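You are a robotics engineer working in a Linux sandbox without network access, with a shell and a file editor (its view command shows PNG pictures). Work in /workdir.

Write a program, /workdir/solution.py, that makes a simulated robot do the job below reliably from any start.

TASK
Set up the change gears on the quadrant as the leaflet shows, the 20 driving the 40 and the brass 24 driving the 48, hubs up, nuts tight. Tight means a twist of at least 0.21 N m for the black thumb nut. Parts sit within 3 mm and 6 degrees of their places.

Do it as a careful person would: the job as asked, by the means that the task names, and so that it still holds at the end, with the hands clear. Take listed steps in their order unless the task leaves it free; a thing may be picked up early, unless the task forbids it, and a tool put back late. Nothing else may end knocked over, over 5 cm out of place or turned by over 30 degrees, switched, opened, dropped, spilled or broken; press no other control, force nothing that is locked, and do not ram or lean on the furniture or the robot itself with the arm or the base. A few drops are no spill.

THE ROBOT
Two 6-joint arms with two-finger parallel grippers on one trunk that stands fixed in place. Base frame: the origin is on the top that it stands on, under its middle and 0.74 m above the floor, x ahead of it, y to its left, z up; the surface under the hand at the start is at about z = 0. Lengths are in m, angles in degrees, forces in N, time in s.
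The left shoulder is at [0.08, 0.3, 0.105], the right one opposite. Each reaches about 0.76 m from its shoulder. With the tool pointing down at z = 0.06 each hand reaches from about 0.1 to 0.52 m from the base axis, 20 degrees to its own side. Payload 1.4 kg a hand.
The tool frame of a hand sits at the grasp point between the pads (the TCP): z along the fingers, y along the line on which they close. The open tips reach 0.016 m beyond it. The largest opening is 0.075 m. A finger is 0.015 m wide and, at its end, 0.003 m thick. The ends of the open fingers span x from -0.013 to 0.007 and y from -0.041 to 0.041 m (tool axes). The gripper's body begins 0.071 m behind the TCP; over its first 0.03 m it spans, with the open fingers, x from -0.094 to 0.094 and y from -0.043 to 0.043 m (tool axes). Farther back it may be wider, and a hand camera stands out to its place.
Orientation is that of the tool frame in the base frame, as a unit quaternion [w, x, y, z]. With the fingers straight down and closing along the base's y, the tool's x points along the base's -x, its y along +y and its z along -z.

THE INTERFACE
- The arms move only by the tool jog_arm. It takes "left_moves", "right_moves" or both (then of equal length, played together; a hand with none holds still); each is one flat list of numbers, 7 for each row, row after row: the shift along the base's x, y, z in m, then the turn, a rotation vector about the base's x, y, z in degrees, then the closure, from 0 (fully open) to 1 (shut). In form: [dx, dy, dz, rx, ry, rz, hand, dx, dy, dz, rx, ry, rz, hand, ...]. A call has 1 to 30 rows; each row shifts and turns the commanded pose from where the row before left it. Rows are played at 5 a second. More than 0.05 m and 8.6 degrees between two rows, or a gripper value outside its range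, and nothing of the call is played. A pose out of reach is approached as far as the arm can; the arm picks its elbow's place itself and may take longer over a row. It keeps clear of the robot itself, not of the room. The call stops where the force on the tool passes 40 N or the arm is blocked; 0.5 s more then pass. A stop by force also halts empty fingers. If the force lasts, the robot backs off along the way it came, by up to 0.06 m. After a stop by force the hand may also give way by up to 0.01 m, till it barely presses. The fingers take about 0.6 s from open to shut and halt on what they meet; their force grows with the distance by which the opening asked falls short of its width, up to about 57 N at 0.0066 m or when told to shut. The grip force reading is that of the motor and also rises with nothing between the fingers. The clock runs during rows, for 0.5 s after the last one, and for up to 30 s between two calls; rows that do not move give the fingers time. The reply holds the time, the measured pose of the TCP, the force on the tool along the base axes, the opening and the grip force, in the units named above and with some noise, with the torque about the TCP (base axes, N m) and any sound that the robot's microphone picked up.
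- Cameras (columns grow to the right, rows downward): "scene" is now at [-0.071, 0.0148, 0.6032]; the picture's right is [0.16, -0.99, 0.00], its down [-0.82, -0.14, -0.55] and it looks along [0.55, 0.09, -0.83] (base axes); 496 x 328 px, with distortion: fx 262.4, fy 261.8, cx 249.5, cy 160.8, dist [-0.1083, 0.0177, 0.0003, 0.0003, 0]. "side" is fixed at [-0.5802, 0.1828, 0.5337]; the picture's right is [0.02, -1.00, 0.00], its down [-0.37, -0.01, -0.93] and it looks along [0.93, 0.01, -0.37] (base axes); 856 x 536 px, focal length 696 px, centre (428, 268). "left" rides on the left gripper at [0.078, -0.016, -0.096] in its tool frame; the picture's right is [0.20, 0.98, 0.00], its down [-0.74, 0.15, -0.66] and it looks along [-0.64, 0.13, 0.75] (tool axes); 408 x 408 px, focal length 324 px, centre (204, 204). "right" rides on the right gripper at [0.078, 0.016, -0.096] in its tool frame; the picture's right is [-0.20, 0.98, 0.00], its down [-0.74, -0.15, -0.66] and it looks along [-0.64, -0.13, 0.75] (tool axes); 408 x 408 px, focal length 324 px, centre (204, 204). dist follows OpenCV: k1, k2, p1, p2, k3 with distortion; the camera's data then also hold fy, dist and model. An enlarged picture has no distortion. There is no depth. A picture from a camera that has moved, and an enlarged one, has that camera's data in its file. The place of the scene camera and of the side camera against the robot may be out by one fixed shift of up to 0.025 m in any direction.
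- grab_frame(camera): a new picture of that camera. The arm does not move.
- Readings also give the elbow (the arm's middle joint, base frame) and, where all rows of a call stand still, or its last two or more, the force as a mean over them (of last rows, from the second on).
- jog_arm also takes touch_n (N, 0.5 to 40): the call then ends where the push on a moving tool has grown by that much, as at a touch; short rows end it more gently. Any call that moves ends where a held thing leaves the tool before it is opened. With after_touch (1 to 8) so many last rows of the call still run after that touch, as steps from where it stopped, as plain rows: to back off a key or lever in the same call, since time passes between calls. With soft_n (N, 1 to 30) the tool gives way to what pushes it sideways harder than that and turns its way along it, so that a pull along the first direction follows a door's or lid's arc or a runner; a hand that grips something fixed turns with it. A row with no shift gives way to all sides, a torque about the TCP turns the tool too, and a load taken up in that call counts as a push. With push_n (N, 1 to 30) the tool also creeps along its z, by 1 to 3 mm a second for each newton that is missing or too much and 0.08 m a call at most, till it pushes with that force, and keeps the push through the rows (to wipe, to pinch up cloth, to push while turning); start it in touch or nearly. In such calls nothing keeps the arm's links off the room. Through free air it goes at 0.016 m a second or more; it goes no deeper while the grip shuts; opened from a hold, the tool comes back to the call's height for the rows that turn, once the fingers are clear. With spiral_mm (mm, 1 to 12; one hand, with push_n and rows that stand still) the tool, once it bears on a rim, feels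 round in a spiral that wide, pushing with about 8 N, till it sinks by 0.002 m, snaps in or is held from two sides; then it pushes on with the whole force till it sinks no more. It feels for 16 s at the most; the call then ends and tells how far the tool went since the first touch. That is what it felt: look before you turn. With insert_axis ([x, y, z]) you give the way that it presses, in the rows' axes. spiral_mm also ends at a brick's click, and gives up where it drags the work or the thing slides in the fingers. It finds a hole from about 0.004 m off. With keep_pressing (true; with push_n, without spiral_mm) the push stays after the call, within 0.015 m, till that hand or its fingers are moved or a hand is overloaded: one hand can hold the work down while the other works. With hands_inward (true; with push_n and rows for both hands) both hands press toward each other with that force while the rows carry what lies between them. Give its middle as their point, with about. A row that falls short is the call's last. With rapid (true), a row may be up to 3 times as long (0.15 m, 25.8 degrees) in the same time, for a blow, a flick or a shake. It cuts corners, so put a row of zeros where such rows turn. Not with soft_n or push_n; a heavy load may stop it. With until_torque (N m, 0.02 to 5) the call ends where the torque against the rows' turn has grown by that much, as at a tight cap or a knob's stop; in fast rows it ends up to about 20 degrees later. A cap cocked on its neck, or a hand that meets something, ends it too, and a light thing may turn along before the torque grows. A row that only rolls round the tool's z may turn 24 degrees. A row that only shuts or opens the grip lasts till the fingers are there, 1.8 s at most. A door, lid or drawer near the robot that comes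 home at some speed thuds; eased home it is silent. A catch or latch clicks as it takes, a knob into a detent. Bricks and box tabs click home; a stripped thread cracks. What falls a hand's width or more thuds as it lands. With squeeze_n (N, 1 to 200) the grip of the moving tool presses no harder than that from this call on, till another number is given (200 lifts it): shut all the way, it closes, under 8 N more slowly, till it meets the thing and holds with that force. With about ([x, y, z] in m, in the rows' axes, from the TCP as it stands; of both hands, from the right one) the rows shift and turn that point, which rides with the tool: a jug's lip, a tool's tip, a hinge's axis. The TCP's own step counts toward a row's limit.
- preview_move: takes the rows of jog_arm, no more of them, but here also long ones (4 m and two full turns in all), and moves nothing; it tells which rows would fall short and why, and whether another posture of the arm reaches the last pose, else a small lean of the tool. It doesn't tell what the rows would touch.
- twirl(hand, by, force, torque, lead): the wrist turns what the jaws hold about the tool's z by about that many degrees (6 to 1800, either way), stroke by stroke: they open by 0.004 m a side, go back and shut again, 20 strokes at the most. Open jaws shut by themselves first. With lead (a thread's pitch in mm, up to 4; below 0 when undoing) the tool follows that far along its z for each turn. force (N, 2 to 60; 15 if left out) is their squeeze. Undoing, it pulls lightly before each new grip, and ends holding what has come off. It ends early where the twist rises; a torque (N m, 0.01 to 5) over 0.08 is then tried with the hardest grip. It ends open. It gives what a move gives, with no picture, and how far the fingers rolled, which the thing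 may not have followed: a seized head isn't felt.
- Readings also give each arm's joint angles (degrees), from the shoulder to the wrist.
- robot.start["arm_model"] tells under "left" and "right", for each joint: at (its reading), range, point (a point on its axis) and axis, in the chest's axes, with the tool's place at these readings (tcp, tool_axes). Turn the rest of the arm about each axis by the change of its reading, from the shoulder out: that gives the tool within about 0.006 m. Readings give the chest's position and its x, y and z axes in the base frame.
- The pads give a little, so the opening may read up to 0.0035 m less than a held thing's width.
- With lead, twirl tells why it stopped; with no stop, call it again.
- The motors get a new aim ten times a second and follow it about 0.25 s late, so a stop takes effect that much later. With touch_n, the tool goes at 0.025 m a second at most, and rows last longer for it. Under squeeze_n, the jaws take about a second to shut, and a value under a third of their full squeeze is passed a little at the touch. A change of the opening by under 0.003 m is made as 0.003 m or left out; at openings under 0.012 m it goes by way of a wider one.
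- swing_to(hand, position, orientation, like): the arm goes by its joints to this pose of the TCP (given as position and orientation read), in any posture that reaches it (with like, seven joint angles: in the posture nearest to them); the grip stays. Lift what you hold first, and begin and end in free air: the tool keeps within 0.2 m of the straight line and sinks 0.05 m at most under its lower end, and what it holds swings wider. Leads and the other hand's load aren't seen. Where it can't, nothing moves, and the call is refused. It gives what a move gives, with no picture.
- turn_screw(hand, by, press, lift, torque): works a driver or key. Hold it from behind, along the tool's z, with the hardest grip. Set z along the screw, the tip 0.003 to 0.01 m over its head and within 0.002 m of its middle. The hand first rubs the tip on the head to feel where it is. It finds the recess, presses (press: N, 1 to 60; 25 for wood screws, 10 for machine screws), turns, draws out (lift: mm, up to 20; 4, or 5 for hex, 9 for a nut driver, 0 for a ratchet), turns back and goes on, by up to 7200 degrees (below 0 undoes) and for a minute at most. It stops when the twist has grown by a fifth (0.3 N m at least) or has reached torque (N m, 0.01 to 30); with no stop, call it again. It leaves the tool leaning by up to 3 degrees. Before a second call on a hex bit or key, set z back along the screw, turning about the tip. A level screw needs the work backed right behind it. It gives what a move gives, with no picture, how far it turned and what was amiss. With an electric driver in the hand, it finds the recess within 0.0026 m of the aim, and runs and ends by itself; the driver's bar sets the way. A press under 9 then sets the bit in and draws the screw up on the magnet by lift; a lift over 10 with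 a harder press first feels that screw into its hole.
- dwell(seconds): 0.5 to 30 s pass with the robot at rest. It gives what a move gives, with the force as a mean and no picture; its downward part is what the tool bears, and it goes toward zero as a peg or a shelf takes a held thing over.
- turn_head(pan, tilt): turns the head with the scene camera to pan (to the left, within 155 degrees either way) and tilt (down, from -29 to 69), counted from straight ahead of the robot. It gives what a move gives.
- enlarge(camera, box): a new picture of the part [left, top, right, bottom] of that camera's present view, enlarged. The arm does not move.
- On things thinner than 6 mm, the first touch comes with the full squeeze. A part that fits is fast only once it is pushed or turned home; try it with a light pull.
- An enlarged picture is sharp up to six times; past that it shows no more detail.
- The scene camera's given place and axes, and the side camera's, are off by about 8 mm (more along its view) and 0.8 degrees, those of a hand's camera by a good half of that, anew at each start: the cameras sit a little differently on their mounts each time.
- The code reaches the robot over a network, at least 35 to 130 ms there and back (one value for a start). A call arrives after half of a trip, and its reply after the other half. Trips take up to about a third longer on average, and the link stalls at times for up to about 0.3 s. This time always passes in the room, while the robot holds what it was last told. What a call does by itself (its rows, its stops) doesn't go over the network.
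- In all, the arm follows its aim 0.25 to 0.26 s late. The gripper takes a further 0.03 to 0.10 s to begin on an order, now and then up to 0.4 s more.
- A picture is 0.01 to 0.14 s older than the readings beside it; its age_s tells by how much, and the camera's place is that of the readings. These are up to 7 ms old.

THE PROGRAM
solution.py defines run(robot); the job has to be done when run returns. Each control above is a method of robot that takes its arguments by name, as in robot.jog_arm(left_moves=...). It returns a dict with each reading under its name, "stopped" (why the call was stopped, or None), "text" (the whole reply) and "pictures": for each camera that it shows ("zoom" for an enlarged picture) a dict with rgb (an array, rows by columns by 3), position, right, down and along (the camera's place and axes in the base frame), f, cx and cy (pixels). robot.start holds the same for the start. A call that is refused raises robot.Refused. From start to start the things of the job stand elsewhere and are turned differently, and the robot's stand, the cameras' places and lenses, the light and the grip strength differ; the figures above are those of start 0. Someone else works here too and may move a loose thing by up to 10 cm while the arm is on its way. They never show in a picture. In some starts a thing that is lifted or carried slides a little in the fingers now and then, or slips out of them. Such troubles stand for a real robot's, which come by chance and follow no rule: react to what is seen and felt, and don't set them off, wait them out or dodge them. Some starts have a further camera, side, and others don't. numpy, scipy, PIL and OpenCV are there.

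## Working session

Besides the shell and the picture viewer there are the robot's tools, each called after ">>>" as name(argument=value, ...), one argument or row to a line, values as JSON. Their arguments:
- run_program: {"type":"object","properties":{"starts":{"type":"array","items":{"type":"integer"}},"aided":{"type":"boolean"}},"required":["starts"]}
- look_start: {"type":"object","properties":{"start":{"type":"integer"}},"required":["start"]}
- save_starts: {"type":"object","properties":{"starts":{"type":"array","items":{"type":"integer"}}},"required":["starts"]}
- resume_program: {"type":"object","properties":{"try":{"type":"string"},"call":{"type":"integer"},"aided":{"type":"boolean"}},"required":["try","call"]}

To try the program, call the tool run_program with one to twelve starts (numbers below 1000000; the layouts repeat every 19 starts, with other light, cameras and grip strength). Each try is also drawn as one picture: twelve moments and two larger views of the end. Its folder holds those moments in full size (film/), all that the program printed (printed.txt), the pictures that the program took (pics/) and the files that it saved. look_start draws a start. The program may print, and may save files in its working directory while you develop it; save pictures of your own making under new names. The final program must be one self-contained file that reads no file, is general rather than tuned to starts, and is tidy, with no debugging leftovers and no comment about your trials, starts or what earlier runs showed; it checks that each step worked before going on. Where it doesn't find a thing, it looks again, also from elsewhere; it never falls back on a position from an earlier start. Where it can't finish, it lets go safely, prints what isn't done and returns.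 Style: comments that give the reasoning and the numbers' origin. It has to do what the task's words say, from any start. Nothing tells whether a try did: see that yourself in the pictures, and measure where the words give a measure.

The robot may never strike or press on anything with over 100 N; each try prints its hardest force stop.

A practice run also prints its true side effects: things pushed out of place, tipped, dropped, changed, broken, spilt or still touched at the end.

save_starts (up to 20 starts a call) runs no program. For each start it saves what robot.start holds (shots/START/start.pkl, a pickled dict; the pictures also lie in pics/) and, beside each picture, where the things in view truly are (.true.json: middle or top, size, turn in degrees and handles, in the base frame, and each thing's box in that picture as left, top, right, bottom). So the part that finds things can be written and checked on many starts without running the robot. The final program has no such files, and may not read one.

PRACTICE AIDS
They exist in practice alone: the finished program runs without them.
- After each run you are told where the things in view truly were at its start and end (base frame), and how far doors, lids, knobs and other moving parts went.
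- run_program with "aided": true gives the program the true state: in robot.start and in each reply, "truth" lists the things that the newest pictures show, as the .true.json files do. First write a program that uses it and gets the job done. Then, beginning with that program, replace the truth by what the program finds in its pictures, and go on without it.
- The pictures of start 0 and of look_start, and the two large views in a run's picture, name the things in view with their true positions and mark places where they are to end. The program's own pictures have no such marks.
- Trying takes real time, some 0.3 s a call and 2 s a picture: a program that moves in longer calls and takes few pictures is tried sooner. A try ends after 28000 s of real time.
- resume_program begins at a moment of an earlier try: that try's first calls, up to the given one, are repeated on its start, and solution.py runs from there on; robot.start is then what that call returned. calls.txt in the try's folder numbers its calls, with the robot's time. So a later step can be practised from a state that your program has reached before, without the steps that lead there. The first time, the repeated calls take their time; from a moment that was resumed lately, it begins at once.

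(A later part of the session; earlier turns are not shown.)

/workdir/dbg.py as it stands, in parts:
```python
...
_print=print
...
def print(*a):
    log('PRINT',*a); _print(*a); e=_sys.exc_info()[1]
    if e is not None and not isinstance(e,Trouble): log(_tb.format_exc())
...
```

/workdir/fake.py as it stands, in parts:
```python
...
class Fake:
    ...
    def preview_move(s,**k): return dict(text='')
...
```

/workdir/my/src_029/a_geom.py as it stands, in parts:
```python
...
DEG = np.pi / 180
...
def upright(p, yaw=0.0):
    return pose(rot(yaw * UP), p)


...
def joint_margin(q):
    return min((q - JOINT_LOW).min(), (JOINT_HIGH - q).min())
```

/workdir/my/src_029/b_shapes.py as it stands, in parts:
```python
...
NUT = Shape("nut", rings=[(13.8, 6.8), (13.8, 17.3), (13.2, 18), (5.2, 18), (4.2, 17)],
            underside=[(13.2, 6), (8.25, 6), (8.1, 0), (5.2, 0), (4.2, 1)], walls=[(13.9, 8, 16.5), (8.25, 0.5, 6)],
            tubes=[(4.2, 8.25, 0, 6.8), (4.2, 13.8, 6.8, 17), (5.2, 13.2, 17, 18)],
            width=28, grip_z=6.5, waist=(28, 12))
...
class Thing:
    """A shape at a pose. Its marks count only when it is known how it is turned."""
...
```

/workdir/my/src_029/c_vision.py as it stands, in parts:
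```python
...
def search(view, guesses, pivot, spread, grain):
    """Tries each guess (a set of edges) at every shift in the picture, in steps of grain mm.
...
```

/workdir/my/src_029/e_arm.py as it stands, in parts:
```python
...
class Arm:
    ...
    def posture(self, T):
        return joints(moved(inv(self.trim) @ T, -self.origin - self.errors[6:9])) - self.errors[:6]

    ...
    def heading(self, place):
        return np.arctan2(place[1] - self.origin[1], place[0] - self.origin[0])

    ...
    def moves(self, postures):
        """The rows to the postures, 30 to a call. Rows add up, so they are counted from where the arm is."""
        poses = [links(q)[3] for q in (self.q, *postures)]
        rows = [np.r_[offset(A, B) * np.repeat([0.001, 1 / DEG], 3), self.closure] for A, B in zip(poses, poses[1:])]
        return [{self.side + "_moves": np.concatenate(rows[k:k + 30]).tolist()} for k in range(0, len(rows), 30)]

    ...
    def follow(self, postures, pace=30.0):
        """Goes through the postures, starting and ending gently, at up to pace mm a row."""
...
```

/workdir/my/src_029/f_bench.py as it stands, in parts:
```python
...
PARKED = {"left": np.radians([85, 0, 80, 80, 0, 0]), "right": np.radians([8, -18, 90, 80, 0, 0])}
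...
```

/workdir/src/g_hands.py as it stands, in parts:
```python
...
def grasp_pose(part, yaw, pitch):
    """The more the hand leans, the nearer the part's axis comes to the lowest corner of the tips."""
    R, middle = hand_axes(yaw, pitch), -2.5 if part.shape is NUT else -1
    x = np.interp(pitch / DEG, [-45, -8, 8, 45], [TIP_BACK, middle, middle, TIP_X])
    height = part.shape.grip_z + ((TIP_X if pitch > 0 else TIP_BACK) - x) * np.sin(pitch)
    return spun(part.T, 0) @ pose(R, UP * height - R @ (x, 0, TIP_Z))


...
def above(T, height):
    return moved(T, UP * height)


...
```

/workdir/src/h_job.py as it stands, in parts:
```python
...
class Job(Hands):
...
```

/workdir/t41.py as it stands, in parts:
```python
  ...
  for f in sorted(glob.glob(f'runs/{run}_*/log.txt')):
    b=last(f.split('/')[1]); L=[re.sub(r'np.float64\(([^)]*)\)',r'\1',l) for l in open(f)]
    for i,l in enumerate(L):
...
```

```bash
cd /workdir; grep -h "PREVIEW.*meet" runs/029_*/log.txt runs/030_*/log.txt | grep -v "^\[8[26]" | cut -c1-230 | head -20; grep -c "PREVIEW.*meet" runs/029_*/log.txt runs/030_*/log.txt | grep -v ":0"; grep -n "ARM_FOOT\|^MAST" -A2 src/b_shapes.py; cat rs.sh
```

```text
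[1240] PREVIEW 114 47 left hand would fall short: row 29 (row 29: the arm would meet the other arm; short by 0.006 m and 0.0 degrees; no clear posture reaches the last pose from here; it does with the tool turned by [-6.0, 14.0, -
[1241] PREVIEW 115 47 left hand would fall short: row 29 (row 29: the arm would meet the other arm; short by 0.006 m and 0.0 degrees; another posture of the arm reaches the last pose)
[1248] PREVIEW 118 48 left hand would fall short: row 29 (row 29: the arm would meet the other arm; short by 0.006 m and 0.0 degrees; another posture of the arm reaches the last pose)
[526] PREVIEW 55 19 left hand would fall short: row 23, 24, 25, 26, 27, 28, 29, 30 (row 23: the arm would meet the other arm; short by 0.006 m and 0.0 degrees; another posture of the arm reaches the last pose)
[527] PREVIEW 56 20 left hand would fall short: row 16, 22, 23, 24, 25, 26, 27, 28, 29, 30 (row 16: the arm would meet the other arm; short by 0.006 m and 0.0 degrees; another posture of the arm reaches the last pose)
[528] PREVIEW 57 20 left hand would fall short: row 16, 23, 24, 25, 26, 27, 28, 29, 30 (row 16: the arm would meet the other arm; short by 0.003 m and 0.0 degrees; another posture of the arm reaches the last pose)
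[529] PREVIEW 58 20 left hand would fall short: row 14, 15, 16, 17, 18, 19, 20, 28, 30 (row 14: the arm would meet the other arm; short by 0.004 m and 0.0 degrees; another posture of the arm reaches the last pose)
[530] PREVIEW 59 21 left hand would fall short: row 16, 17, 18, 19, 21, 22, 23, 24 (row 16: the arm would meet the other arm; short by 0.006 m and 0.0 degrees; another posture of the arm reaches the last pose)
[107] PREVIEW 13 5 left hand would fall short: row 15, 16, 17, 18, 19, 20, 21, 22, 23, 24, 25, 26, 27, 28, 29, 30 (row 15: the arm would meet the robot's body; short by 0.003 m and 6.0 degrees; another posture of the arm reaches t
[108] PREVIEW 14 6 left hand would fall short: row 15, 16, 17, 18, 19, 20, 21, 22, 23, 24, 25, 26, 27, 28, 29, 30 (row 15: the arm would meet the robot's body; short by 0.003 m and 5.0 degrees; another posture of the arm reaches t
[109] PREVIEW 15 7 left hand would fall short: row 15, 16, 17, 18, 19, 20, 21, 22, 23, 24, 25, 26, 27, 28, 29, 30 (row 15: the arm would meet the robot's body; short by 0.003 m and 5.0 degrees; another posture of the arm reaches t
[1367] PREVIEW 132 65 left hand would fall short: row 29, 30 (row 29: the arm would meet the other arm; short by 0.003 m and 0.0 degrees; no clear posture reaches the last pose from here; it does with the tool turned by [-14.0, 5.
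[762] PREVIEW 84 33 left hand would fall short: row 30 (row 30: the arm would meet the other arm; short by 0.006 m and 0.0 degrees; no clear posture reaches the last pose from here; it does with the tool turned by [-13.0, 4.0, -5.
[732] PREVIEW 80 37 left hand would fall short: row 30 (row 30: the arm would meet the other arm; short by 0.007 m and 0.0 degrees; no clear posture reaches the last pose from here; it does with the tool turned by [-13.0, 4.0, -5.
[1096] PREVIEW 102 47 left hand would fall short: row 20 (row 20: the arm would meet the robot's body; short by 0.007 m and 0.0 degrees; another posture of the arm reaches the last pose)
[105] PREVIEW 13 6 left hand would fall short: row 16, 17, 18, 19, 20, 21, 22, 23, 24, 25, 26, 27, 28, 29, 30 (row 16: the arm would meet the robot's body; short by 0.003 m and 6.0 degrees; another posture of the arm reaches the l
[106] PREVIEW 14 7 left hand would fall short: row 16, 17, 18, 19, 20, 21, 22, 23, 24, 25, 26, 27, 28, 29, 30 (row 16: the arm would meet the robot's body; short by 0.011 m and 19.0 degrees; another posture of the arm reaches the 
[107] PREVIEW 15 8 left hand would fall short: row 16, 17, 18, 19, 20, 21, 22, 23, 24, 25, 26, 27, 28, 29, 30 (row 16: the arm would meet the robot's body; short by 0.011 m and 19.0 degrees; another posture of the arm reaches the 
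[529] PREVIEW 59 27 left hand would fall short: row 18, 19, 20 (row 18: the arm would meet the other arm; short by 0.007 m and 0.0 degrees; another posture of the arm reaches the last pose)
[530] PREVIEW 60 27 left hand would fall short: row 19, 20 (row 19: the arm would meet the other arm; short by 0.007 m and 0.0 degrees; another posture of the arm reaches the last pose)
runs/029_start211/log.txt:3
runs/029_start214/log.txt:5
runs/029_start220/log.txt:3
runs/029_start232/log.txt:1
runs/029_start245/log.txt:1
runs/030_start245/log.txt:1
runs/030_start257/log.txt:1
runs/030_start258/log.txt:3
runs/030_start260/log.txt:5
runs/030_start265/log.txt:8
137:MAST = Shape("mast", tubes=[(0, 52, 0, 55), (0, 42, 0, 110)],
138-             slabs=[(pose(rot([0, -11 * DEG, 0]), (0, 0, 90)), 0, 0, 24, 0, 350)])
139:ARM_FOOT = Shape("arm's foot", tubes=[(0, 55, 0, 150)], slabs=[(np.eye(4), 38, 102, 0, 0, 5)])
140-WALL = Shape("wall", slabs=[(upright((500, 0, 0)), 500, 2000, 0, 0, 2000)])
141-UNKNOWN = Shape("unknown thing", tubes=[(0, 50, 0, 44)])
#!/bin/bash
# rs.sh run call exp.py : development build that resumes from a checkpoint
cd /workdir; ./mk.sh $3; echo "STATE='$(cat runs/$1/state_$(printf %04d $2).b64)'" >> solution.py
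```

```bash
cd /workdir; grep -n "plan -> ('nut'\|take ->\|guarded\|PREVIEW\|PRINT\|===== nut" runs/027_start227/log.txt | sed 's/np.float64//g' | tail -32 | cut -c1-200; cat src/a_geom.py | sed -n 60,142p; cat mk.sh
```

```text
362:[585] guarded -> False
364:[595] take -> ('opening', 30.4, 'held', [2.1, -0.0, 26.3], 'tilt', (7.7))
384:[632] guarded -> False
386:[641] take -> ('opening', 27.0, 'held', [-1.6, 0.0, 14.0], 'tilt', (8.0))
401:[667] guarded -> False
403:[675] take -> ('opening', 26.8, 'held', [-0.9, 0.0, 12.8], 'tilt', (7.1))
418:[701] guarded -> False
420:[710] take -> ('opening', 27.0, 'held', [-1.9, 0.1, 12.2], 'tilt', (7.0))
430:[728] ===== nut A t 1400.1
431:[728] plan -> ('nut', [483.9, 189.3, 0.0], 0, False, 'left', 'direct', True, 'q', [-13.0, 38.0, 77.0, 56.0, 2.0, -8.0], 'pitch', 8, 'lean', 8)
434:[733] plan -> ('nut', [483.9, 189.3, 0.0], 0, False, 'left', 'direct', True, 'q', [-13.0, 36.0, 80.0, 55.0, 1.0, -9.0], 'pitch', 8, 'lean', 8)
435:[734] guarded -> False
437:[747] take -> ('opening', 27.3, 'held', [-0.6, -0.1, 18.9], 'tilt', (7.4))
464:[854] ===== nut B t 1686.4
465:[854] plan -> ('nut', [130.6, 218.9, 0.0], 0, False, 'left', 'direct', False, 'q', [-20.0, -3.0, 142.0, 64.0, 11.0, -20.0], 'pitch', 25, 'lean', -25)
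469:[858] plan -> ('nut', [130.6, 218.9, 0.0], 0, False, 'left', 'direct', False, 'q', [-23.0, -5.0, 142.0, 65.0, 12.0, -23.0], 'pitch', 25, 'lean', -25)
470:[859] guarded -> False
472:[871] take -> ('opening', 27.0, 'held', [-7.7, -0.2, 20.7], 'tilt', (24.7))
477:[889] plan -> ('nut', [326.5, 347.0, 0.0], 69, False, 'left', 'direct', True, 'q', [14.0, 3.0, 125.0, 43.0, 2.0, 3.0], 'pitch', 8, 'lean', 8)
480:[893] plan -> ('nut', [326.5, 347.2, 0.0], 69, False, 'left', 'direct', True, 'q', [14.0, 3.0, 124.0, 44.0, 2.0, 3.0], 'pitch', 8, 'lean', 8)
481:[894] guarded -> False
483:[906] take -> ('opening', 27.3, 'held', [0.3, -0.1, 19.7], 'tilt', (7.7))
510:[1020] ===== nut C t 2041.3
511:[1020] plan -> ('nut', [258.6, -301.8, 0.0], 0, False, 'right', 'direct', False, 'q', [2.0, -14.0, 140.0, 46.0, 2.0, 13.0], 'pitch', 8, 'lean', 8)
525:[1048] plan -> ('nut', [258.6, -301.8, 0.0], 0, False, 'right', 'direct', False, 'q', [-0.0, -13.0, 138.0, 46.0, -1.0, 11.0], 'pitch', 8, 'lean', 8)
526:[1049] guarded -> False
528:[1058] take -> ('opening', 27.3, 'held', [-2.1, 0.3, 19.8], 'tilt', (8.4))
533:[1080] plan -> ('nut', [244.4, -18.1, 0.0], 67, False, 'left', 'direct', True, 'q', [-60.0, 22.0, 102.0, 47.0, 2.0, -1.0], 'pitch', 8, 'lean', 8)
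536:[1087] plan -> ('nut', [248.4, -22.2, 0.0], 67, False, 'left', 'direct', True, 'q', [-60.0, 23.0, 99.0, 49.0, 2.0, -1.0], 'pitch', 8, 'lean', 8)
537:[1088] guarded -> False
539:[1098] take -> ('opening', 27.3, 'held', [-1.7, -0.2, 19.1], 'tilt', (7.0))
575:[1238] PRINT The change gears are set up and the nuts are tight.
    return T @ upright((0, 0, 0), yaw - yaw_of(T))


def turn_onto(a, b):
    """The shortest turn that takes the direction a to b."""
    axis = np.cross(a, b)
    sine = np.linalg.norm(axis)
    return np.arctan2(sine, np.dot(a, b)) * (axis / sine if sine > 1e-9 else np.array([1.0, 0, 0]))


def apply(T, points):
    return np.asarray(points, float) @ T[:3, :3].T + T[:3, 3]


def moved(T, shift=(0, 0, 0), turn=(0, 0, 0)):
    """T shifted, and turned about its own origin, both along the outer axes."""
    return pose(rot(turn) @ T[:3, :3], T[:3, 3] + shift)


def offset(A, B):
    """The shift and the turn with which moved() takes A to B."""
    return np.r_[B[:3, 3] - A[:3, 3], rot_log(B[:3, :3] @ A[:3, :3].T)]


def apart(a, b):
    return np.linalg.norm((np.asarray(a) - b)[:2])


def wrap(angle, period=2 * np.pi):
    return (angle + period / 2) % period - period / 2


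def hand_axes(yaw, pitch):
    """Tool axes with the fingers closing level, pointing down and by pitch towards yaw."""
    return rot(yaw * UP) @ rot([0, np.pi - pitch, 0])


# ---------------------------------------------------------------------------
# The arm's links, from robot.start["arm_model"] with all joints turned to zero
# ---------------------------------------------------------------------------

SHOULDER, UPPER_ARM, FOREARM, WRIST = 20.0, 264.0, np.array([-60.0, 0, 245.0]), 74.0
HAND = np.array([44.0, 0, 166.3])
FOREARM_BEND = np.arctan2(FOREARM[0], FOREARM[2])
# The robot's joint ranges, but the elbow stops short of straight, where the arm cannot be steered.
JOINT_LOW = np.radians([-145, -88, 24, -88, -88, -118])
JOINT_HIGH = np.radians([145, 118, 175, 88, 88, 118])


def links(q):
    """Elbow, forearm's end, the wrist's pose and the tool's pose, from the first joint."""
    R = rot(q[0] * UP)
    shoulder = R[:, 0] * SHOULDER
    R = R @ rot([0, q[1], 0])
    elbow = shoulder + R[:, 2] * UPPER_ARM
    R = R @ rot([0, q[2], 0])
    end = elbow + R @ FOREARM
    R = R @ rot([0, q[3], 0])
    wrist = pose(R, end + R[:, 2] * WRIST)
    R = R @ rot([q[4], 0, 0]) @ rot(q[5] * UP)
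    return elbow, end, wrist, pose(R, wrist[:3, 3] + R @ HAND)


def joints(T):
    """The inverse of links(). A pose out of reach gives a straight elbow."""
    wrist = T[:3, 3] - T[:3, :3] @ HAND
    heading = np.arctan2(wrist[1], wrist[0])
    M = rot(-heading * UP) @ T[:3, :3]
    pitch = np.arctan2(M[0, 2], M[2, 2]) % (2 * np.pi)
    out = np.hypot(wrist[0], wrist[1]) - SHOULDER - WRIST * np.sin(pitch)
    up = wrist[2] - WRIST * np.cos(pitch)
    a, b = UPPER_ARM, np.linalg.norm(FOREARM)
    bend = np.arccos(np.clip((out ** 2 + up ** 2 - a * a - b * b) / (2 * a * b), -1, 1))
    shoulder = np.arctan2(out, up) - np.arctan2(b * np.sin(bend), a + b * np.cos(bend))
    elbow = bend - FOREARM_BEND
    return np.array([heading, shoulder, elbow, pitch - shoulder - elbow,
                     -np.arcsin(np.clip(M[1, 2], -1, 1)), np.arctan2(M[1, 0], M[1, 1])])


def joint_margin(q):
    return min((q - JOINT_LOW).min(), (JOINT_HIGH - q).min())


#!/bin/bash
# mk.sh [extra files]: development build
cd /workdir; for f in src/*.py; do cat $f; echo; echo; done > solution.py; cat dbg.py "$@" >> solution.py; python3 -m py_compile solution.py
```

```bash
cd /workdir; cat > exp12.py <<'EOF'
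import re
def run(robot):
    b=Job(robot); out=open('probe.txt','w')
    risen = b.left.q - np.radians([0, 14, 0, 0, 0, 0])
    b.left.follow([risen, np.r_[risen[0], PARKED["left"][1:]], PARKED["left"]])
    foot=np.array([60.,300,0]); u=np.array([58,-75,0])/np.hypot(58,75)
    def probe(arm,pitches):
      for pitch in pitches:
        for turn in range(-120,121,15):
            def G(r):
                p=Thing(NUT,upright(foot+u*r)); return grasp_pose(p,arm.heading(foot+u*95)+turn*DEG,pitch*DEG)
            q=arm.posture(G(95)); m=joint_margin(q)/DEG
            if m<0: continue
            radii=np.arange(135,71,-3)
            way=list(np.linspace(arm.q,arm.posture(above(G(135),60)),6)[1:])+[arm.posture(G(r)) for r in radii]
            try: t=robot.preview_move(**arm.moves(way)[0])['text']
            except Exception as e: t='REFUSED '+str(e)
            k=re.search(r'short: row ([\d, ]+)\(row \d+: ([^;]*);',t)
            rows=[int(x) for x in k[1].replace(',',' ').split()] if k else []
            tail=[r for r in rows if all(x in rows for x in range(r,len(way)+1))]
            _print(arm.side,'pitch',pitch,'turn',turn,'q',np.round(q/DEG).astype(int).tolist(),'m %.0f'%m,'free to',(radii[tail[0]-6]+3 if tail[0]>5 else 999) if tail else 0,k[2][-14:] if k else t[:40], rows[:1],file=out,flush=True)
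    L=b.left
    q=L.posture(above(grasp_pose(Thing(NUT,upright(foot+u*170)),L.heading(foot+u*95),-10*DEG),90))
    L.follow([np.r_[q[0],PARKED['left'][1:]],q])
    probe(L,[-55,-45,-35,-25,-16,-8,8,16,25,35])
    L.follow([np.r_[q[0],PARKED['left'][1:]],PARKED['left']])
    R=b.right; R.follow([R.q-np.radians([0,14,0,0,0,0]),PARKED['right'],np.radians([55,-18,90,80,0,0]),np.radians([62,15,85,30,0,0])])
    probe(R,[-35,-25,16,25,35,44,50,58])
EOF
./mk.sh exp12.py
```

```text
(no output)
```

>>> run_program(
  starts=[265],
  aided=true,
)

```text
start 265: the program ran to its end; ended at 106 s after 240 calls; force stops 0; side effects: none; picture: runs/031_start265/film.png
truly, at the start (base frame, m): keyed bush middle [0.407, 0.308, 0.022], turned -105.0 degrees; gear washer middle [0.183, 0.078, 0.023], turned -126.0 degrees; keyed bush middle [0.454, 0.256, 0.022], turned -64.0 degrees; gear washer middle [0.155, 0.039, 0.023], turned -126.0 degrees; keyed bush middle [0.485, 0.601, 0.022], turned -48.0 degrees; gear washer middle [0.127, 0.0, 0.023], turned -126.0 degrees; twenty tooth gear middle [0.422, 0.498, 0.01], turned -44.0 degrees; forty tooth gear middle [0.534, 0.42, 0.01], turned 66.0 degrees; twenty-four tooth gear middle [0.27, 0.345, 0.01], turned 144.0 degrees; forty-eight tooth gear middle [0.339, 0.019, 0.01], turned 52.0 degrees; red gear spacer middle [0.134, 0.141, 0.01], turned -37.0 degrees; red gear spacer middle [0.25, -0.077, 0.01], turned -24.0 degrees; black thumb nut middle [0.467, 0.199, 0.009], turned -30.0 degrees; black thumb nut middle [0.118, 0.225, 0.009], turned 167.0 degrees; black thumb nut middle [0.253, -0.291, 0.009], turned -174.0 degrees; thirty-two tooth gear middle [0.651, 0.311, 0.01], turned -132.0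 degrees
truly, at the end (base frame, m): keyed bush middle [0.407, 0.308, 0.022], turned -105.0 degrees; gear washer middle [0.183, 0.078, 0.023], turned -126.0 degrees; keyed bush middle [0.454, 0.256, 0.022], turned -64.0 degrees; gear washer middle [0.155, 0.039, 0.023], turned -126.0 degrees; keyed bush middle [0.485, 0.601, 0.022], turned -48.0 degrees; gear washer middle [0.127, 0.0, 0.023], turned -126.0 degrees; twenty tooth gear middle [0.422, 0.498, 0.01], turned -44.0 degrees; forty tooth gear middle [0.534, 0.42, 0.01], turned 66.0 degrees; twenty-four tooth gear middle [0.27, 0.345, 0.01], turned 144.0 degrees; forty-eight tooth gear middle [0.339, 0.019, 0.01], turned 52.0 degrees; red gear spacer middle [0.134, 0.141, 0.01], turned -37.0 degrees; red gear spacer middle [0.25, -0.077, 0.01], turned -24.0 degrees; black thumb nut middle [0.467, 0.199, 0.009], turned -30.0 degrees; black thumb nut middle [0.118, 0.225, 0.009], turned 167.0 degrees; black thumb nut middle [0.253, -0.291, 0.009], turned -174.0 degrees; peg strip middle [0.155, 0.039, 0.012], turned -126.0 degrees
```

```bash
cd /workdir; wc -l runs/031_start265/probe.txt; python3 - <<'EOF'
import re,collections
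D=collections.defaultdict(list)
for l in open('/workdir/runs/031_start265/probe.txt'):
    m=re.match(r'(\w+) pitch (-?\d+) turn (-?\d+) q (\[.*?\]) m (\d+) free to (\d+) (.*)',l)
    why=m[7]; tag='b' if 'body' in why else 'a' if 'arm' in why else '?' if int(m[6]) else ''
    D[m[1],int(m[2])].append('%s:%s%s(m%s)'%(m[3],m[6],tag,m[5]))
for k,v in D.items(): print(k,' '.join(v))
EOF
```

```text
226 runs/031_start265/probe.txt
('left', -55) -120:999b(m7) -105:999b(m20) -90:999b(m22) -75:999b(m18) -60:138b(m15) -45:123?(m13) -30:108?(m11) -15:96?(m10) 0:84?(m10) 15:75?(m10) 30:0(m11) 45:0(m13) 60:0(m15) 75:0(m18) 90:90b(m22) 105:105b(m25) 120:999b(m23)
('left', -45) -120:999b(m11) -105:999b(m23) -90:999b(m24) -75:138b(m22) -60:138b(m19) -45:126b(m17) -30:114b(m16) -15:102?(m15) 0:93?(m14) 15:81?(m15) 30:0(m16) 45:0(m17) 60:0(m19) 75:81b(m22) 90:93b(m24) 105:123b(m25) 120:999b(m20)
('left', -35) -120:999b(m16) -105:138b(m23) -90:138b(m25) -75:138b(m24) -60:138b(m23) -45:129b(m21) -30:117b(m20) -15:108b(m19) 0:96b(m19) 15:84b(m19) 30:75b(m20) 45:0(m21) 60:0(m23) 75:84b(m24) 90:111b(m25) 105:129b(m23) 120:999b(m18)
('left', -25) -120:999b(m17) -105:138b(m21) -90:138b(m25) -75:138b(m26) -60:138b(m25) -45:132b(m24) -30:123b(m24) -15:117b(m23) 0:111b(m23) 15:93b(m23) 30:78b(m24) 45:0(m24) 60:75b(m25) 75:102b(m26) 90:120b(m25) 105:138b(m21) 120:999b(m17)
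('left', -16) -120:999b(m17) -105:138b(m20) -90:138b(m23) -75:138b(m26) -60:138b(m27) -45:138b(m27) -30:135b(m26) -15:138b(m26) 0:132b(m26) 15:108b(m26) 30:81b(m26) 45:0(m27) 60:96b(m27) 75:114b(m26) 90:126b(m23) 105:138b(m20) 120:999b(m17)
('left', -8) -120:999b(m18) -105:138b(m20) -90:138b(m22) -75:138b(m24) -60:138b(m26) -45:138b(m27) -30:138b(m28) -15:138b(m29) 0:138b(m29) 15:120b(m29) 30:90b(m28) 45:87b(m27) 60:108b(m26) 75:123b(m24) 90:132b(m22) 105:138b(m20) 120:999b(m18)
('left', 8) -120:138b(m7) -105:138b(m19) -90:138b(m21) -75:138b(m21) -60:138b(m21) -45:138b(m21) -30:138b(m21) -15:999b(m22) 0:999b(m22) 15:138b(m22) 30:117b(m21) 45:114b(m21) 60:129b(m21) 75:138b(m21) 90:138b(m21) 105:138b(m19) 120:138b(m7)
('left', 16) -105:138b(m8) -90:138b(m19) -75:138b(m21) -60:138b(m20) -45:138b(m19) -30:999b(m19) -15:999b(m19) 0:999b(m18) 15:138b(m19) 30:123b(m19) 45:123b(m19) 60:138b(m20) 75:138b(m21) 90:138b(m19) 105:138b(m8)
('left', 25) -90:138b(m6) -75:138b(m18) -60:138b(m19) -45:138b(m18) -30:999b(m16) -15:999b(m16) 0:999b(m15) 15:999b(m16) 30:117b(m16) 45:129b(m18) 60:138b(m19) 75:138b(m18) 90:138b(m6)
('left', 35) -75:138b(m1) -60:999b(m15) -45:138b(m17) -30:999b(m15) -15:999b(m12) 0:999b(m6) 15:999b(m12) 30:138b(m15) 45:138b(m17) 60:138b(m15) 75:138b(m1)
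('right', -35) -120:84b(m9) -105:75b(m15) 105:138b(m15) 120:138b(m9)
('right', -25) -120:90b(m8) -105:78a(m12) 105:138b(m12) 120:138b(m8)
('right', 16) -45:138b(m2) -30:138b(m9) -15:138b(m12) 0:138b(m13) 15:138b(m12) 30:138b(m9) 45:132b(m2)
('right', 25) -60:138b(m17) -45:138b(m28) -30:138b(m35) -15:138b(m39) 0:138b(m40) 15:138b(m39) 30:135b(m35) 45:123b(m28) 60:111b(m17)
('right', 35) -75:138b(m7) -60:138b(m31) -45:138b(m45) -30:138b(m53) -15:138b(m58) 0:138b(m59) 15:138b(m58) 30:129b(m53) 45:114b(m45) 60:105b(m31) 75:96?(m7)
('right', 44) -75:138b(m13) -60:138b(m40) -45:138b(m54) -30:138b(m56) -15:138b(m58) 0:138b(m61) 15:132b(m64) 30:120b(m64) 45:111b(m54) 60:99b(m40) 75:90b(m13)
('right', 50) -75:138b(m15) -60:138b(m42) -45:138b(m50) -30:138b(m54) -15:138b(m58) 0:138b(m61) 15:126b(m65) 30:117b(m61) 45:108b(m50) 60:96b(m42) 75:87b(m15)
('right', 58) -75:138b(m15) -60:138b(m34) -45:138b(m43) -30:138b(m53) -15:138b(m57) 0:132b(m60) 15:123b(m62) 30:114b(m56) 45:102b(m43) 60:93b(m34) 75:81b(m15)
```

```bash
cd /workdir; grep "left pitch -25\|left pitch -35" runs/031_start265/probe.txt | awk '$5>=-15 && $5<=75' | cut -c1-90; cat st.py t36.py | head -40; ls runs/030_start265/state_* | tail -20 | xargs -n1 basename | tr '\n' ' '
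```

```text
left pitch -35 turn -15 q [-61, 14, 132, 69, -4, 5] m 19 free to 108 e robot's body [16]
left pitch -35 turn 0 q [-52, 14, 132, 69, 0, 0] m 19 free to 96 e robot's body [20]
left pitch -35 turn 15 q [-43, 14, 132, 69, 4, -5] m 19 free to 84 e robot's body [24]
left pitch -35 turn 30 q [-35, 13, 134, 68, 7, -10] m 20 free to 75 e robot's body [27]
left pitch -35 turn 45 q [-26, 11, 136, 67, 10, -15] m 21 free to 0 every row is in reach 
left pitch -35 turn 60 q [-17, 8, 139, 65, 14, -20] m 23 free to 0 every row is in reach [
left pitch -35 turn 75 q [-7, 4, 143, 64, 17, -25] m 24 free to 84 e robot's body [24]
left pitch -25 turn -15 q [-60, 3, 137, 65, -3, 6] m 23 free to 117 e robot's body [13]
left pitch -25 turn 0 q [-52, 3, 137, 65, 0, 0] m 23 free to 111 e robot's body [15]
left pitch -25 turn 15 q [-44, 3, 137, 65, 3, -6] m 23 free to 93 e robot's body [21]
left pitch -25 turn 30 q [-36, 1, 139, 64, 6, -13] m 24 free to 78 e robot's body [26]
left pitch -25 turn 45 q [-28, -1, 141, 64, 9, -19] m 24 free to 0 every row is in reach [
left pitch -25 turn 60 q [-20, -4, 143, 63, 11, -25] m 25 free to 75 e robot's body [27]
left pitch -25 turn 75 q [-11, -8, 147, 62, 14, -31] m 26 free to 102 e robot's body [18]
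from lib import *
import io,base64,zlib
class R_: pass
def load(run,call):
    robot=R_()
    class U(pickle.Unpickler):
        def persistent_load(s,i): return robot if i=='robot' else globals()[i[3:]] if i.startswith('cls') else SH[i]
    b,robot.start,n=U(io.BytesIO(zlib.decompress(base64.b64decode(open(f'runs/{run}/state_{call:04d}.b64').read())))).load(); return b
from st import *
def last(run): return load(run,max(int(f[-8:-4]) for f in glob.glob(f'runs/{run}/state_*')))
if __name__=='__main__':
  for s in (190,193,196,199,202):
    b=last(f'026_start{s}'); arm=b.left; p=[t for t in b.loose if t.fallen][0]
    things=[t for t in b.assembly()+b.furniture+b.movables()+b.robot_things([b.right]) if t is not p]
    names=[f'{t.shape.name}{np.round(t.place[2])}/{k}' for t in things for k,_ in enumerate(t.solids())]
    ob=b.surroundings(arm,p); out=[]
    print(s,p.shape.name,apply(inv(b.quadrant),p.middle).round(),'tilt',round(np.arccos(p.T[2,2])/DEG),'bottom',round(p.bottom),len(b.grasps(arm,p)))
    for c,T in b.ways_to_grip(arm,p):
        P=[T, lifted(T, 25), lifted(T, LIFT), drawn_back(T, LIFT)]; Q=[arm.posture(x) for x in P]
        if min(joint_margin(q) for q in Q)<2.5*DEG: continue
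        g=ob.gaps(np.vstack([arm.balls(q,opening_for(p,T)) for q in Q])); out.append((round(g.min(),1),names[g.argmin()],round(c,1),round(np.arccos(-T[2,2])/DEG)))
    print('  ',len(out),sorted(out,reverse=True)[:5])
state_0540.b64 state_0590.b64 state_0626.b64 state_0663.b64 state_0701.b64 state_0816.b64 state_0827.b64 state_0869.b64 state_0873.b64 state_0877.b64 state_0881.b64 state_0885.b64 state_0889.b64 state_0893.b64 state_0897.b64 state_0901.b64 state_0905.b64 state_0909.b64 state_0913.b64 state_0917.b64 
```

```bash
cd /workdir; for s in 258 260; do echo "== $s"; grep -n -B9 -A1 "PRINT Trouble" runs/030_start$s/log.txt | sed 's/np.float64//g' | cut -c1-210; done
```

```text
== 258
135-[309]   key -158.3 best -158 0.56 rival 0.33 az -6
136-[309] inspect -> ('A', -0.2, [(-158.3)])
137-[309] plan -> ('20-tooth gear', [564.1, 302.6, 0.0], 0, False, 'left', 'direct', True, 'q', [0.0, 47.0, 61.0, 57.0, 1.0, 2.0], 'pitch', 16, 'lean', 16)
138-[315]   v51 20-tooth share 0.53 [-4.4, -0.6, 3.9, 0.1, 0.1, -1.5] sd [0.9, 0.1, 1.3, 0.1, 0.1, 0.1] rng -1.5 0.3s
139-[315]   key 34.5 best 35 0.41 rival 0.11 az -151
140-[315] examine -> ('trim', [5.3, 2.0, -3.1])
141-[315] plan -> ('20-tooth gear', [564.1, 302.6, 0.0], 35, True, 'left', 'direct', False, 'q', [0.0, 45.0, 63.0, 57.0, 1.0, 2.0], 'pitch', 16, 'lean', 16)
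142-[326] NOGRIP 33.8 30.0 at [560.9, 302.9, 86.9]
143-[326] take TROUBLE the 20-tooth gear is not seen in the hand
144:[326] PRINT Trouble: the 20-tooth gear is not seen in the hand
145-[326] free_hand ('left', [560.9, 302.9, 86.9], '20-tooth gear', 30.0)
--
174-[357] measure_fallen -> (True, '20-tooth gear', [403.0, 361.0, 10.0], 'tilt', 0, 'bottom', 0.0, False, 'true', [])
175-[357] examine -> ('trim', [0.0, 0.0, -2.7])
176-[357] plan -> ('20-tooth gear', [402.9, 360.9, 0.0], 46, True, 'left', 'direct', True, 'q', [12.0, 18.0, 104.0, 62.0, 16.0, 104.0], 'pitch', 16, 'lean', 16)
177-[363]   v71 20-tooth share 0.49 [0.3, 0.8, -0.5, 0.3, 0.2, 0.0] sd [0.1, 0.9, 1.3, 0.1, 0.1, 0.1] rng -0.0 0.2s
178-[363]   key 45.9 best 46 0.44 rival 0.06 az -49
179-[363] examine -> ('trim', [0.0, 0.0, -3.0])
180-[363] plan -> ('20-tooth gear', [403.0, 360.7, 0.0], 46, True, 'left', 'direct', True, 'q', [12.0, 18.0, 104.0, 62.0, 16.0, 104.0], 'pitch', 16, 'lean', 16)
181-[370] SHUT 31 0.0 32.3 [402.5, 363.5, 24.3] [0.1, -0.4, 0.1]
182-[372] take TROUBLE the fingers did not get hold of the 20-tooth gear
183:[372] PRINT Trouble: the fingers did not get hold of the 20-tooth gear
184-[372] free_hand ('left', [403.8, 363.6, 85.9], None, 44.8)
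--
187-[378]   v72 plate share 0.53 [-0.4, -0.4, 0.9, 0.2, 0.3, -0.2] sd [0.4, 0.2, 0.5, 0.1, 0.1, 0.1] rng -0.0 0.4s
188-[379]   v73 bush share 0.59 [0.2, 0.3, -0.3, 0.2, -0.4, 0.0] sd [0.4, 0.2, 0.5, 0.1, 0.1, 1.1] rng 1.0 0.5s
189-[379]   v74 bush share 0.59 [0.0, 0.2, -0.1, 0.1, -0.3, 0.0] sd [0.3, 0.2, 0.3, 0.1, 0.1, 1.1] rng 1.2 0.2s
190-[379]   key -158.3 best -158 0.58 rival 0.33 az -6
191-[379] inspect -> ('A', -0.3, [(-158.3)])
192-[379] plan -> ('20-tooth gear', [403.0, 360.7, 0.0], 46, True, 'left', 'direct', True, 'q', [10.0, 19.0, 103.0, 64.0, -14.0, -109.0], 'pitch', 16, 'lean', 16)
193-[384] measure_fallen -> (False, '20-tooth gear', [403.0, 361.0, 10.0], 'tilt', 0, 'bottom', 0.0, False, 'true', [])
194-[385] take_stock -> [('was', 176.0, 29.0), ('was', 217.0, 55.0), ('was', 136.0, 4.0), ('48-', 337.0, -274.0), ('nut', 240.0, -182.0), ('spa', 472.0, -3.0), ('nut', 378.0, 27.0), ('40-', 516.0, 104.0), ('32-
195-[385] examine TROUBLE the 20-tooth gear is not where it was
196:[385] PRINT Trouble: the 20-tooth gear is not where it was
197-[385] free_hand ('left', [411.9, 346.9, 88.9], None, 44.8)
== 260
98-[222]   key 161.7 best 162 0.68 rival 0.36 az -14
99-[222] inspect -> ('A', -0.1, [(161.7)])
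100-[222] plan -> ('20-tooth gear', [530.4, 137.4, 0.0], 0, False, 'left', 'direct', True, 'q', [-21.0, 47.0, 60.0, 54.0, 1.0, -1.0], 'pitch', 16, 'lean', 16)
101-[228]   v41 20-tooth share 0.60 [-3.2, 0.9, 2.3, -0.2, -0.1, 0.1] sd [0.9, 0.2, 1.3, 0.1, 0.1, 0.1] rng -1.0 0.4s
102-[228]   key 162.1 best 162 0.53 rival 0.07 az -4
103-[228] examine -> ('trim', [2.9, 2.2, -3.0])
104-[228] plan -> ('20-tooth gear', [530.4, 137.4, 0.0], 162, True, 'left', 'direct', True, 'q', [-21.0, 46.0, 60.0, 54.0, 1.0, -1.0], 'pitch', 16, 'lean', 16)
105-[238] SHUT 31 0.0 20.6 [528.2, 138.0, 29.6] [0.9, 0.1, 0.2]
106-[240] take TROUBLE the fingers did not get hold of the 20-tooth gear
107:[240] PRINT Trouble: the fingers did not get hold of the 20-tooth gear
108-[240] free_hand ('left', [527.6, 138.1, 89.4], None, 44.8)
--
111-[246]   v42 plate share 0.62 [0.4, 0.9, 0.4, 0.2, -0.1, -0.1] sd [0.5, 0.1, 0.5, 0.0, 0.1, 0.1] rng -0.0 0.5s
112-[247]   v43 bush share 0.54 [0.3, 0.4, -0.2, -0.1, -0.4, -0.0] sd [0.5, 0.0, 0.5, 0.0, 0.1, 1.1] rng 1.0 0.3s
113-[247]   v44 bush share 0.54 [0.2, 0.4, -0.1, -0.1, -0.3, -0.0] sd [0.3, 0.0, 0.3, 0.0, 0.1, 1.1] rng 1.1 0.1s
114-[247]   key 161.7 best 162 0.69 rival 0.38 az -15
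115-[247] inspect -> ('A', -0.2, [(161.7)])
116-[247] plan -> ('20-tooth gear', [530.4, 137.4, 0.0], 162, True, 'left', 'direct', True, 'q', [-21.0, 48.0, 59.0, 56.0, -5.0, -20.0], 'pitch', 16, 'lean', 16)
117-[253] measure_fallen -> (False, '20-tooth gear', [530.0, 137.0, 10.0], 'tilt', 0, 'bottom', 0.0, False, 'true', [])
118-[254] take_stock -> [('was', 175.0, 78.0), ('was', 143.0, 42.0), ('was', 207.0, 114.0), ('48-', 416.0, 45.0), ('nut', 378.0, -155.0), ('40-', 697.0, 459.0), ('spa', 276.0, -115.0), ('32-', 723.0, 330.0), ('
119-[254] examine TROUBLE the 20-tooth gear is not where it was
120:[254] PRINT Trouble: the 20-tooth gear is not where it was
121-[254] free_hand ('left', [515.3, 137.7, 91.9], None, 44.8)
```

```bash
cd /workdir; for s in 259; do echo "== $s"; grep -n -B36 -A1 "PRINT Trouble" runs/030_start$s/log.txt | sed 's/np.float64//g' | cut -c1-180; done;  echo; grep -n -B10 -A14 "PRINT Trouble: something" runs/030_start263/log.txt | sed 's/np.float64//g' | cut -c1-200
```

```text
== 259
126-[295]   v47 20-tooth share 0.35 [1.4, 0.2, 1.5, 0.3, 3.0, 0.1] sd [0.4, 0.1, 0.8, 0.2, 0.1, 0.2] rng 0.9 0.2s
127-[295]   v48 20-tooth share 0.27 [2.7, 0.8, 3.7, 0.1, 12.1, -0.1] sd [0.6, 0.2, 1.1, 0.3, 0.1, 0.2] rng 0.2 0.2s
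128-[295] SLID 20-tooth gear [1.4, 0.2, 1.5, 0.3, 3.0, 0.1]
129-[310] press_down -> ('depth 57.0 left 9.7', [424.5, 395.4, 1.2], [0.2, 0.0, -0.3])
130-[312] put_down -> ([424.5, 395.4, 0.0], -166, 'tilt', 0, np.False_)
131-[312] plan -> ('20-tooth gear', [424.5, 395.4, 0.0], -166, True, 'left', 'direct', True, 'q', [13.0, 21.0, 103.0, 44.0, 3.0, 8.0], 'pitch', 16, 'lean', 16)
132-[317]   v49 20-tooth share 0.52 [-1.6, -0.5, 0.6, 0.1, 0.3, -3.1] sd [1.0, 0.2, 1.3, 0.1, 0.1, 0.1] rng -0.4 0.3s
133-[317]   key -168.8 best -169 0.37 rival 0.10 az -1
134-[317] examine -> ('trim', [0.0, 0.0, -1.5])
135-[317] plan -> ('20-tooth gear', [423.9, 395.5, 0.0], -169, True, 'left', 'direct', True, 'q', [13.0, 20.0, 103.0, 45.0, 3.0, 8.0], 'pitch', 16, 'lean', 16)
136-[326]   v50 20-tooth share 0.60 [-0.4, -0.2, -0.2, 0.2, 0.4, -0.9] sd [0.5, 0.1, 0.8, 0.1, 0.1, 0.1] rng -0.1 0.1s
137-[326] take -> ('opening', 30.1, 'held', [3.5, -0.2, 26.3], 'tilt', (16.4))
138-[326] mount ('20-tooth gear', 'A')
139-[330]   v51 20-tooth share 0.55 [0.0, 0.0, 0.0, -0.1, -0.0, -0.1] sd [0.5, 0.1, 0.8, 0.1, 0.1, 0.1] rng 0.0 0.3s
140-[331]   v52 plate share 0.55 [0.4, -0.3, 0.7, 0.0, 0.2, -0.1] sd [0.3, 0.1, 0.5, 0.1, 0.1, 0.1] rng -0.0 0.6s
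141-[331] take_aim -> ([-0.5, 0.3, -0.7, -0.0, -0.2, 0.1], 'q', [-10.0, 26.0, 70.0, 71.0, -2.0, -8.0])
142-[342] press_down -> ('depth 50.1 left 41.4', [471.5, 239.2, 79.5], [-1.4, 1.1, -1.8])
143-[343] wiggle -> ([472.2, 239.1, 79.5], [0.1, -0.1, 0.1])
144-[347] press_down -> ('depth 41.5 left 41.3', [473.1, 239.1, 79.4], [-1.6, 0.2, -0.1])
145-[348] wiggle -> ([473.2, 238.8, 79.2], [-5.0, 1.6, 1.4])
146-[352] press_down -> ('depth 41.2 left 41.0', [473.5, 239.9, 79.1], [-1.5, -0.3, 3.2])
147-[353] wiggle -> ([473.7, 239.6, 79.0], [-0.3, 0.5, 7.6])
148-[357] press_down -> ('depth 41.0 left 40.9', [473.7, 239.7, 79.0], [-2.7, 1.0, 6.7])
149-[358] wiggle -> ([473.6, 240.1, 79.0], [-2.4, 0.5, 5.1])
150-[362] press_down -> ('depth 41.0 left 41.0', [473.9, 239.6, 79.0], [-2.7, 0.8, 6.2])
151-[363] wiggle -> ([474.0, 240.2, 79.0], [-3.4, 0.8, 8.2])
152-[367] press_down -> ('depth 41.0 left 40.8', [474.1, 240.3, 78.9], [-3.1, 1.4, 8.4])
153-[368] wiggle -> ([474.0, 239.7, 78.9], [-4.8, 0.9, 7.8])
154-[372] press_down -> ('depth 40.9 left 40.7', [474.4, 240.1, 78.7], [-4.5, 1.0, 10.5])
155-[373] wiggle -> ([474.2, 239.6, 78.7], [-6.6, 1.0, 10.5])
156-[377] press_down -> ('depth 40.7 left 40.6', [474.5, 240.0, 78.7], [-5.1, 0.3, 13.4])
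157-[378] wiggle -> ([474.4, 240.0, 78.7], [-3.0, 1.1, 15.2])
158-[382] press_down -> ('depth 40.7 left 40.3', [474.6, 241.0, 78.4], [-5.2, 0.5, 15.7])
159-[383] wiggle -> ([474.5, 239.9, 78.5], [-5.8, 1.1, 16.0])
160-[387] press_down -> ('depth 40.5 left 40.3', [474.8, 240.0, 78.4], [-5.3, 1.7, 16.8])
161-[387] mount TROUBLE the 20-tooth gear sticks on stud A
162:[387] PRINT Trouble: the 20-tooth gear sticks on stud A
163-[387] free_hand ('left', [468.4, 240.5, 104.1], '20-tooth gear', 30.099999999999998)

510-[992]   v240 nut share 0.60 [0.2, 2.6, 8.3, -0.3, 0.2, -0.0] sd [0.1, 0.5, 2.3, 0.2, 0.2, 1.1] rng -0.6 0.1s
511-[992] examine -> ('trim', [1.0, -1.1, -8.2])
512-[992] plan -> ('nut', [299.9, 99.9, 0.0], 0, False, 'left', 'direct', False, 'q', [-55.0, 27.0, 97.0, 64.0, -13.0, 54.0], 'pitch', 16, 'lean', -16)
513-[1001]   v241 nut share 0.63 [0.1, -0.4, 0.8, 0.0, -0.6, 0.0] sd [0.6, 0.1, 0.8, 0.3, 0.2, 0.6] rng 0.7 0.1s
514-[1001] take -> ('opening', 27.1, 'held', [-4.8, -0.4, 19.2], 'tilt', (16.8))
515-[1001] relay ('left', 'nut')
516-[1005]   v242 nut share 0.61 [-0.1, 0.0, 0.1, -0.0, -0.0, -0.0] sd [0.6, 0.1, 0.8, 0.3, 0.2, 0.6] rng 0.5 0.1s
517-[1018] press_down -> ('depth 57.0 left 19.7', [330.5, 323.3, 6.3], [1.7, 0.4, 1.9])
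518-[1019] put_down TROUBLE something is in the way on the table
519-[1019] relay TROUBLE something is in the way on the table
520:[1019] PRINT Trouble: something is in the way on the table
521-[1019] free_hand ('left', [326.9, 323.8, 74.4], 'nut', 27.099999999999998)
522-[1036] press_down -> ('depth 57.0 left 15.7', [365.4, 441.2, 8.5], [0.9, 0.7, 2.7])
523-[1038] put_down -> ([365.4, 441.2, 0.0], 132, 'tilt', 0, True)
524-[1038] free_hand -> left
525-[1038] ===== nut A t 1901.0
526-[1038] plan -> ('nut', [365.4, 441.2, 0.0], 132, False, 'left', 'direct', False, 'q', [22.0, 19.0, 105.0, 47.0, -0.0, -2.0], 'pitch', 8, 'lean', 8)
527-[1043]   v243 nut share 0.62 [3.0, 2.5, 4.8, 0.5, -0.2, -0.0] sd [1.0, 0.6, 1.8, 0.2, 0.2, 4.6] rng -0.8 0.2s
528-[1043]   v244 nut share 0.62 [2.8, 2.4, 5.3, 0.4, -0.2, -0.0] sd [1.1, 0.7, 2.0, 0.2, 0.2, 1.4] rng -0.2 0.3s
529-[1043]   v245 nut share 0.56 [-2.5, -1.8, 3.7, 0.2, -0.4, 0.0] sd [1.0, 0.7, 1.8, 0.2, 0.2, 4.6] rng -2.0 0.2s
530-[1043]   v246 nut share 0.63 [-3.2, -2.2, 5.0, 0.4, -0.2, -0.0] sd [1.1, 0.7, 2.0, 0.2, 0.2, 1.4] rng -0.6 0.3s
531-[1043]   v247 nut share 0.18 [1.0, 0.2, 2.8, 1.1, -5.5, 0.0] sd [1.1, 0.7, 1.8, 0.5, 0.3, 4.5] rng -0.7 0.2s
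532-[1043]   v248 nut share 0.40 [-3.1, -2.3, 10.6, 0.7, -0.4, -0.0] sd [1.1, 0.8, 1.9, 0.2, 0.2, 1.4] rng -1.0 0.3s
533-[1043]   v249 nut share 0.63 [1.9, 1.3, -2.7, 0.5, -0.2, -0.0] sd [0.9, 0.6, 1.8, 0.2, 0.2, 4.6] rng 1.3 0.2s
534-[1043]   v250 nut share 0.63 [2.3, 1.6, -3.5, 0.4, -0.2, -0.0] sd [1.1, 0.7, 2.0, 0.2, 0.2, 1.4] rng 0.4 0.3s
```

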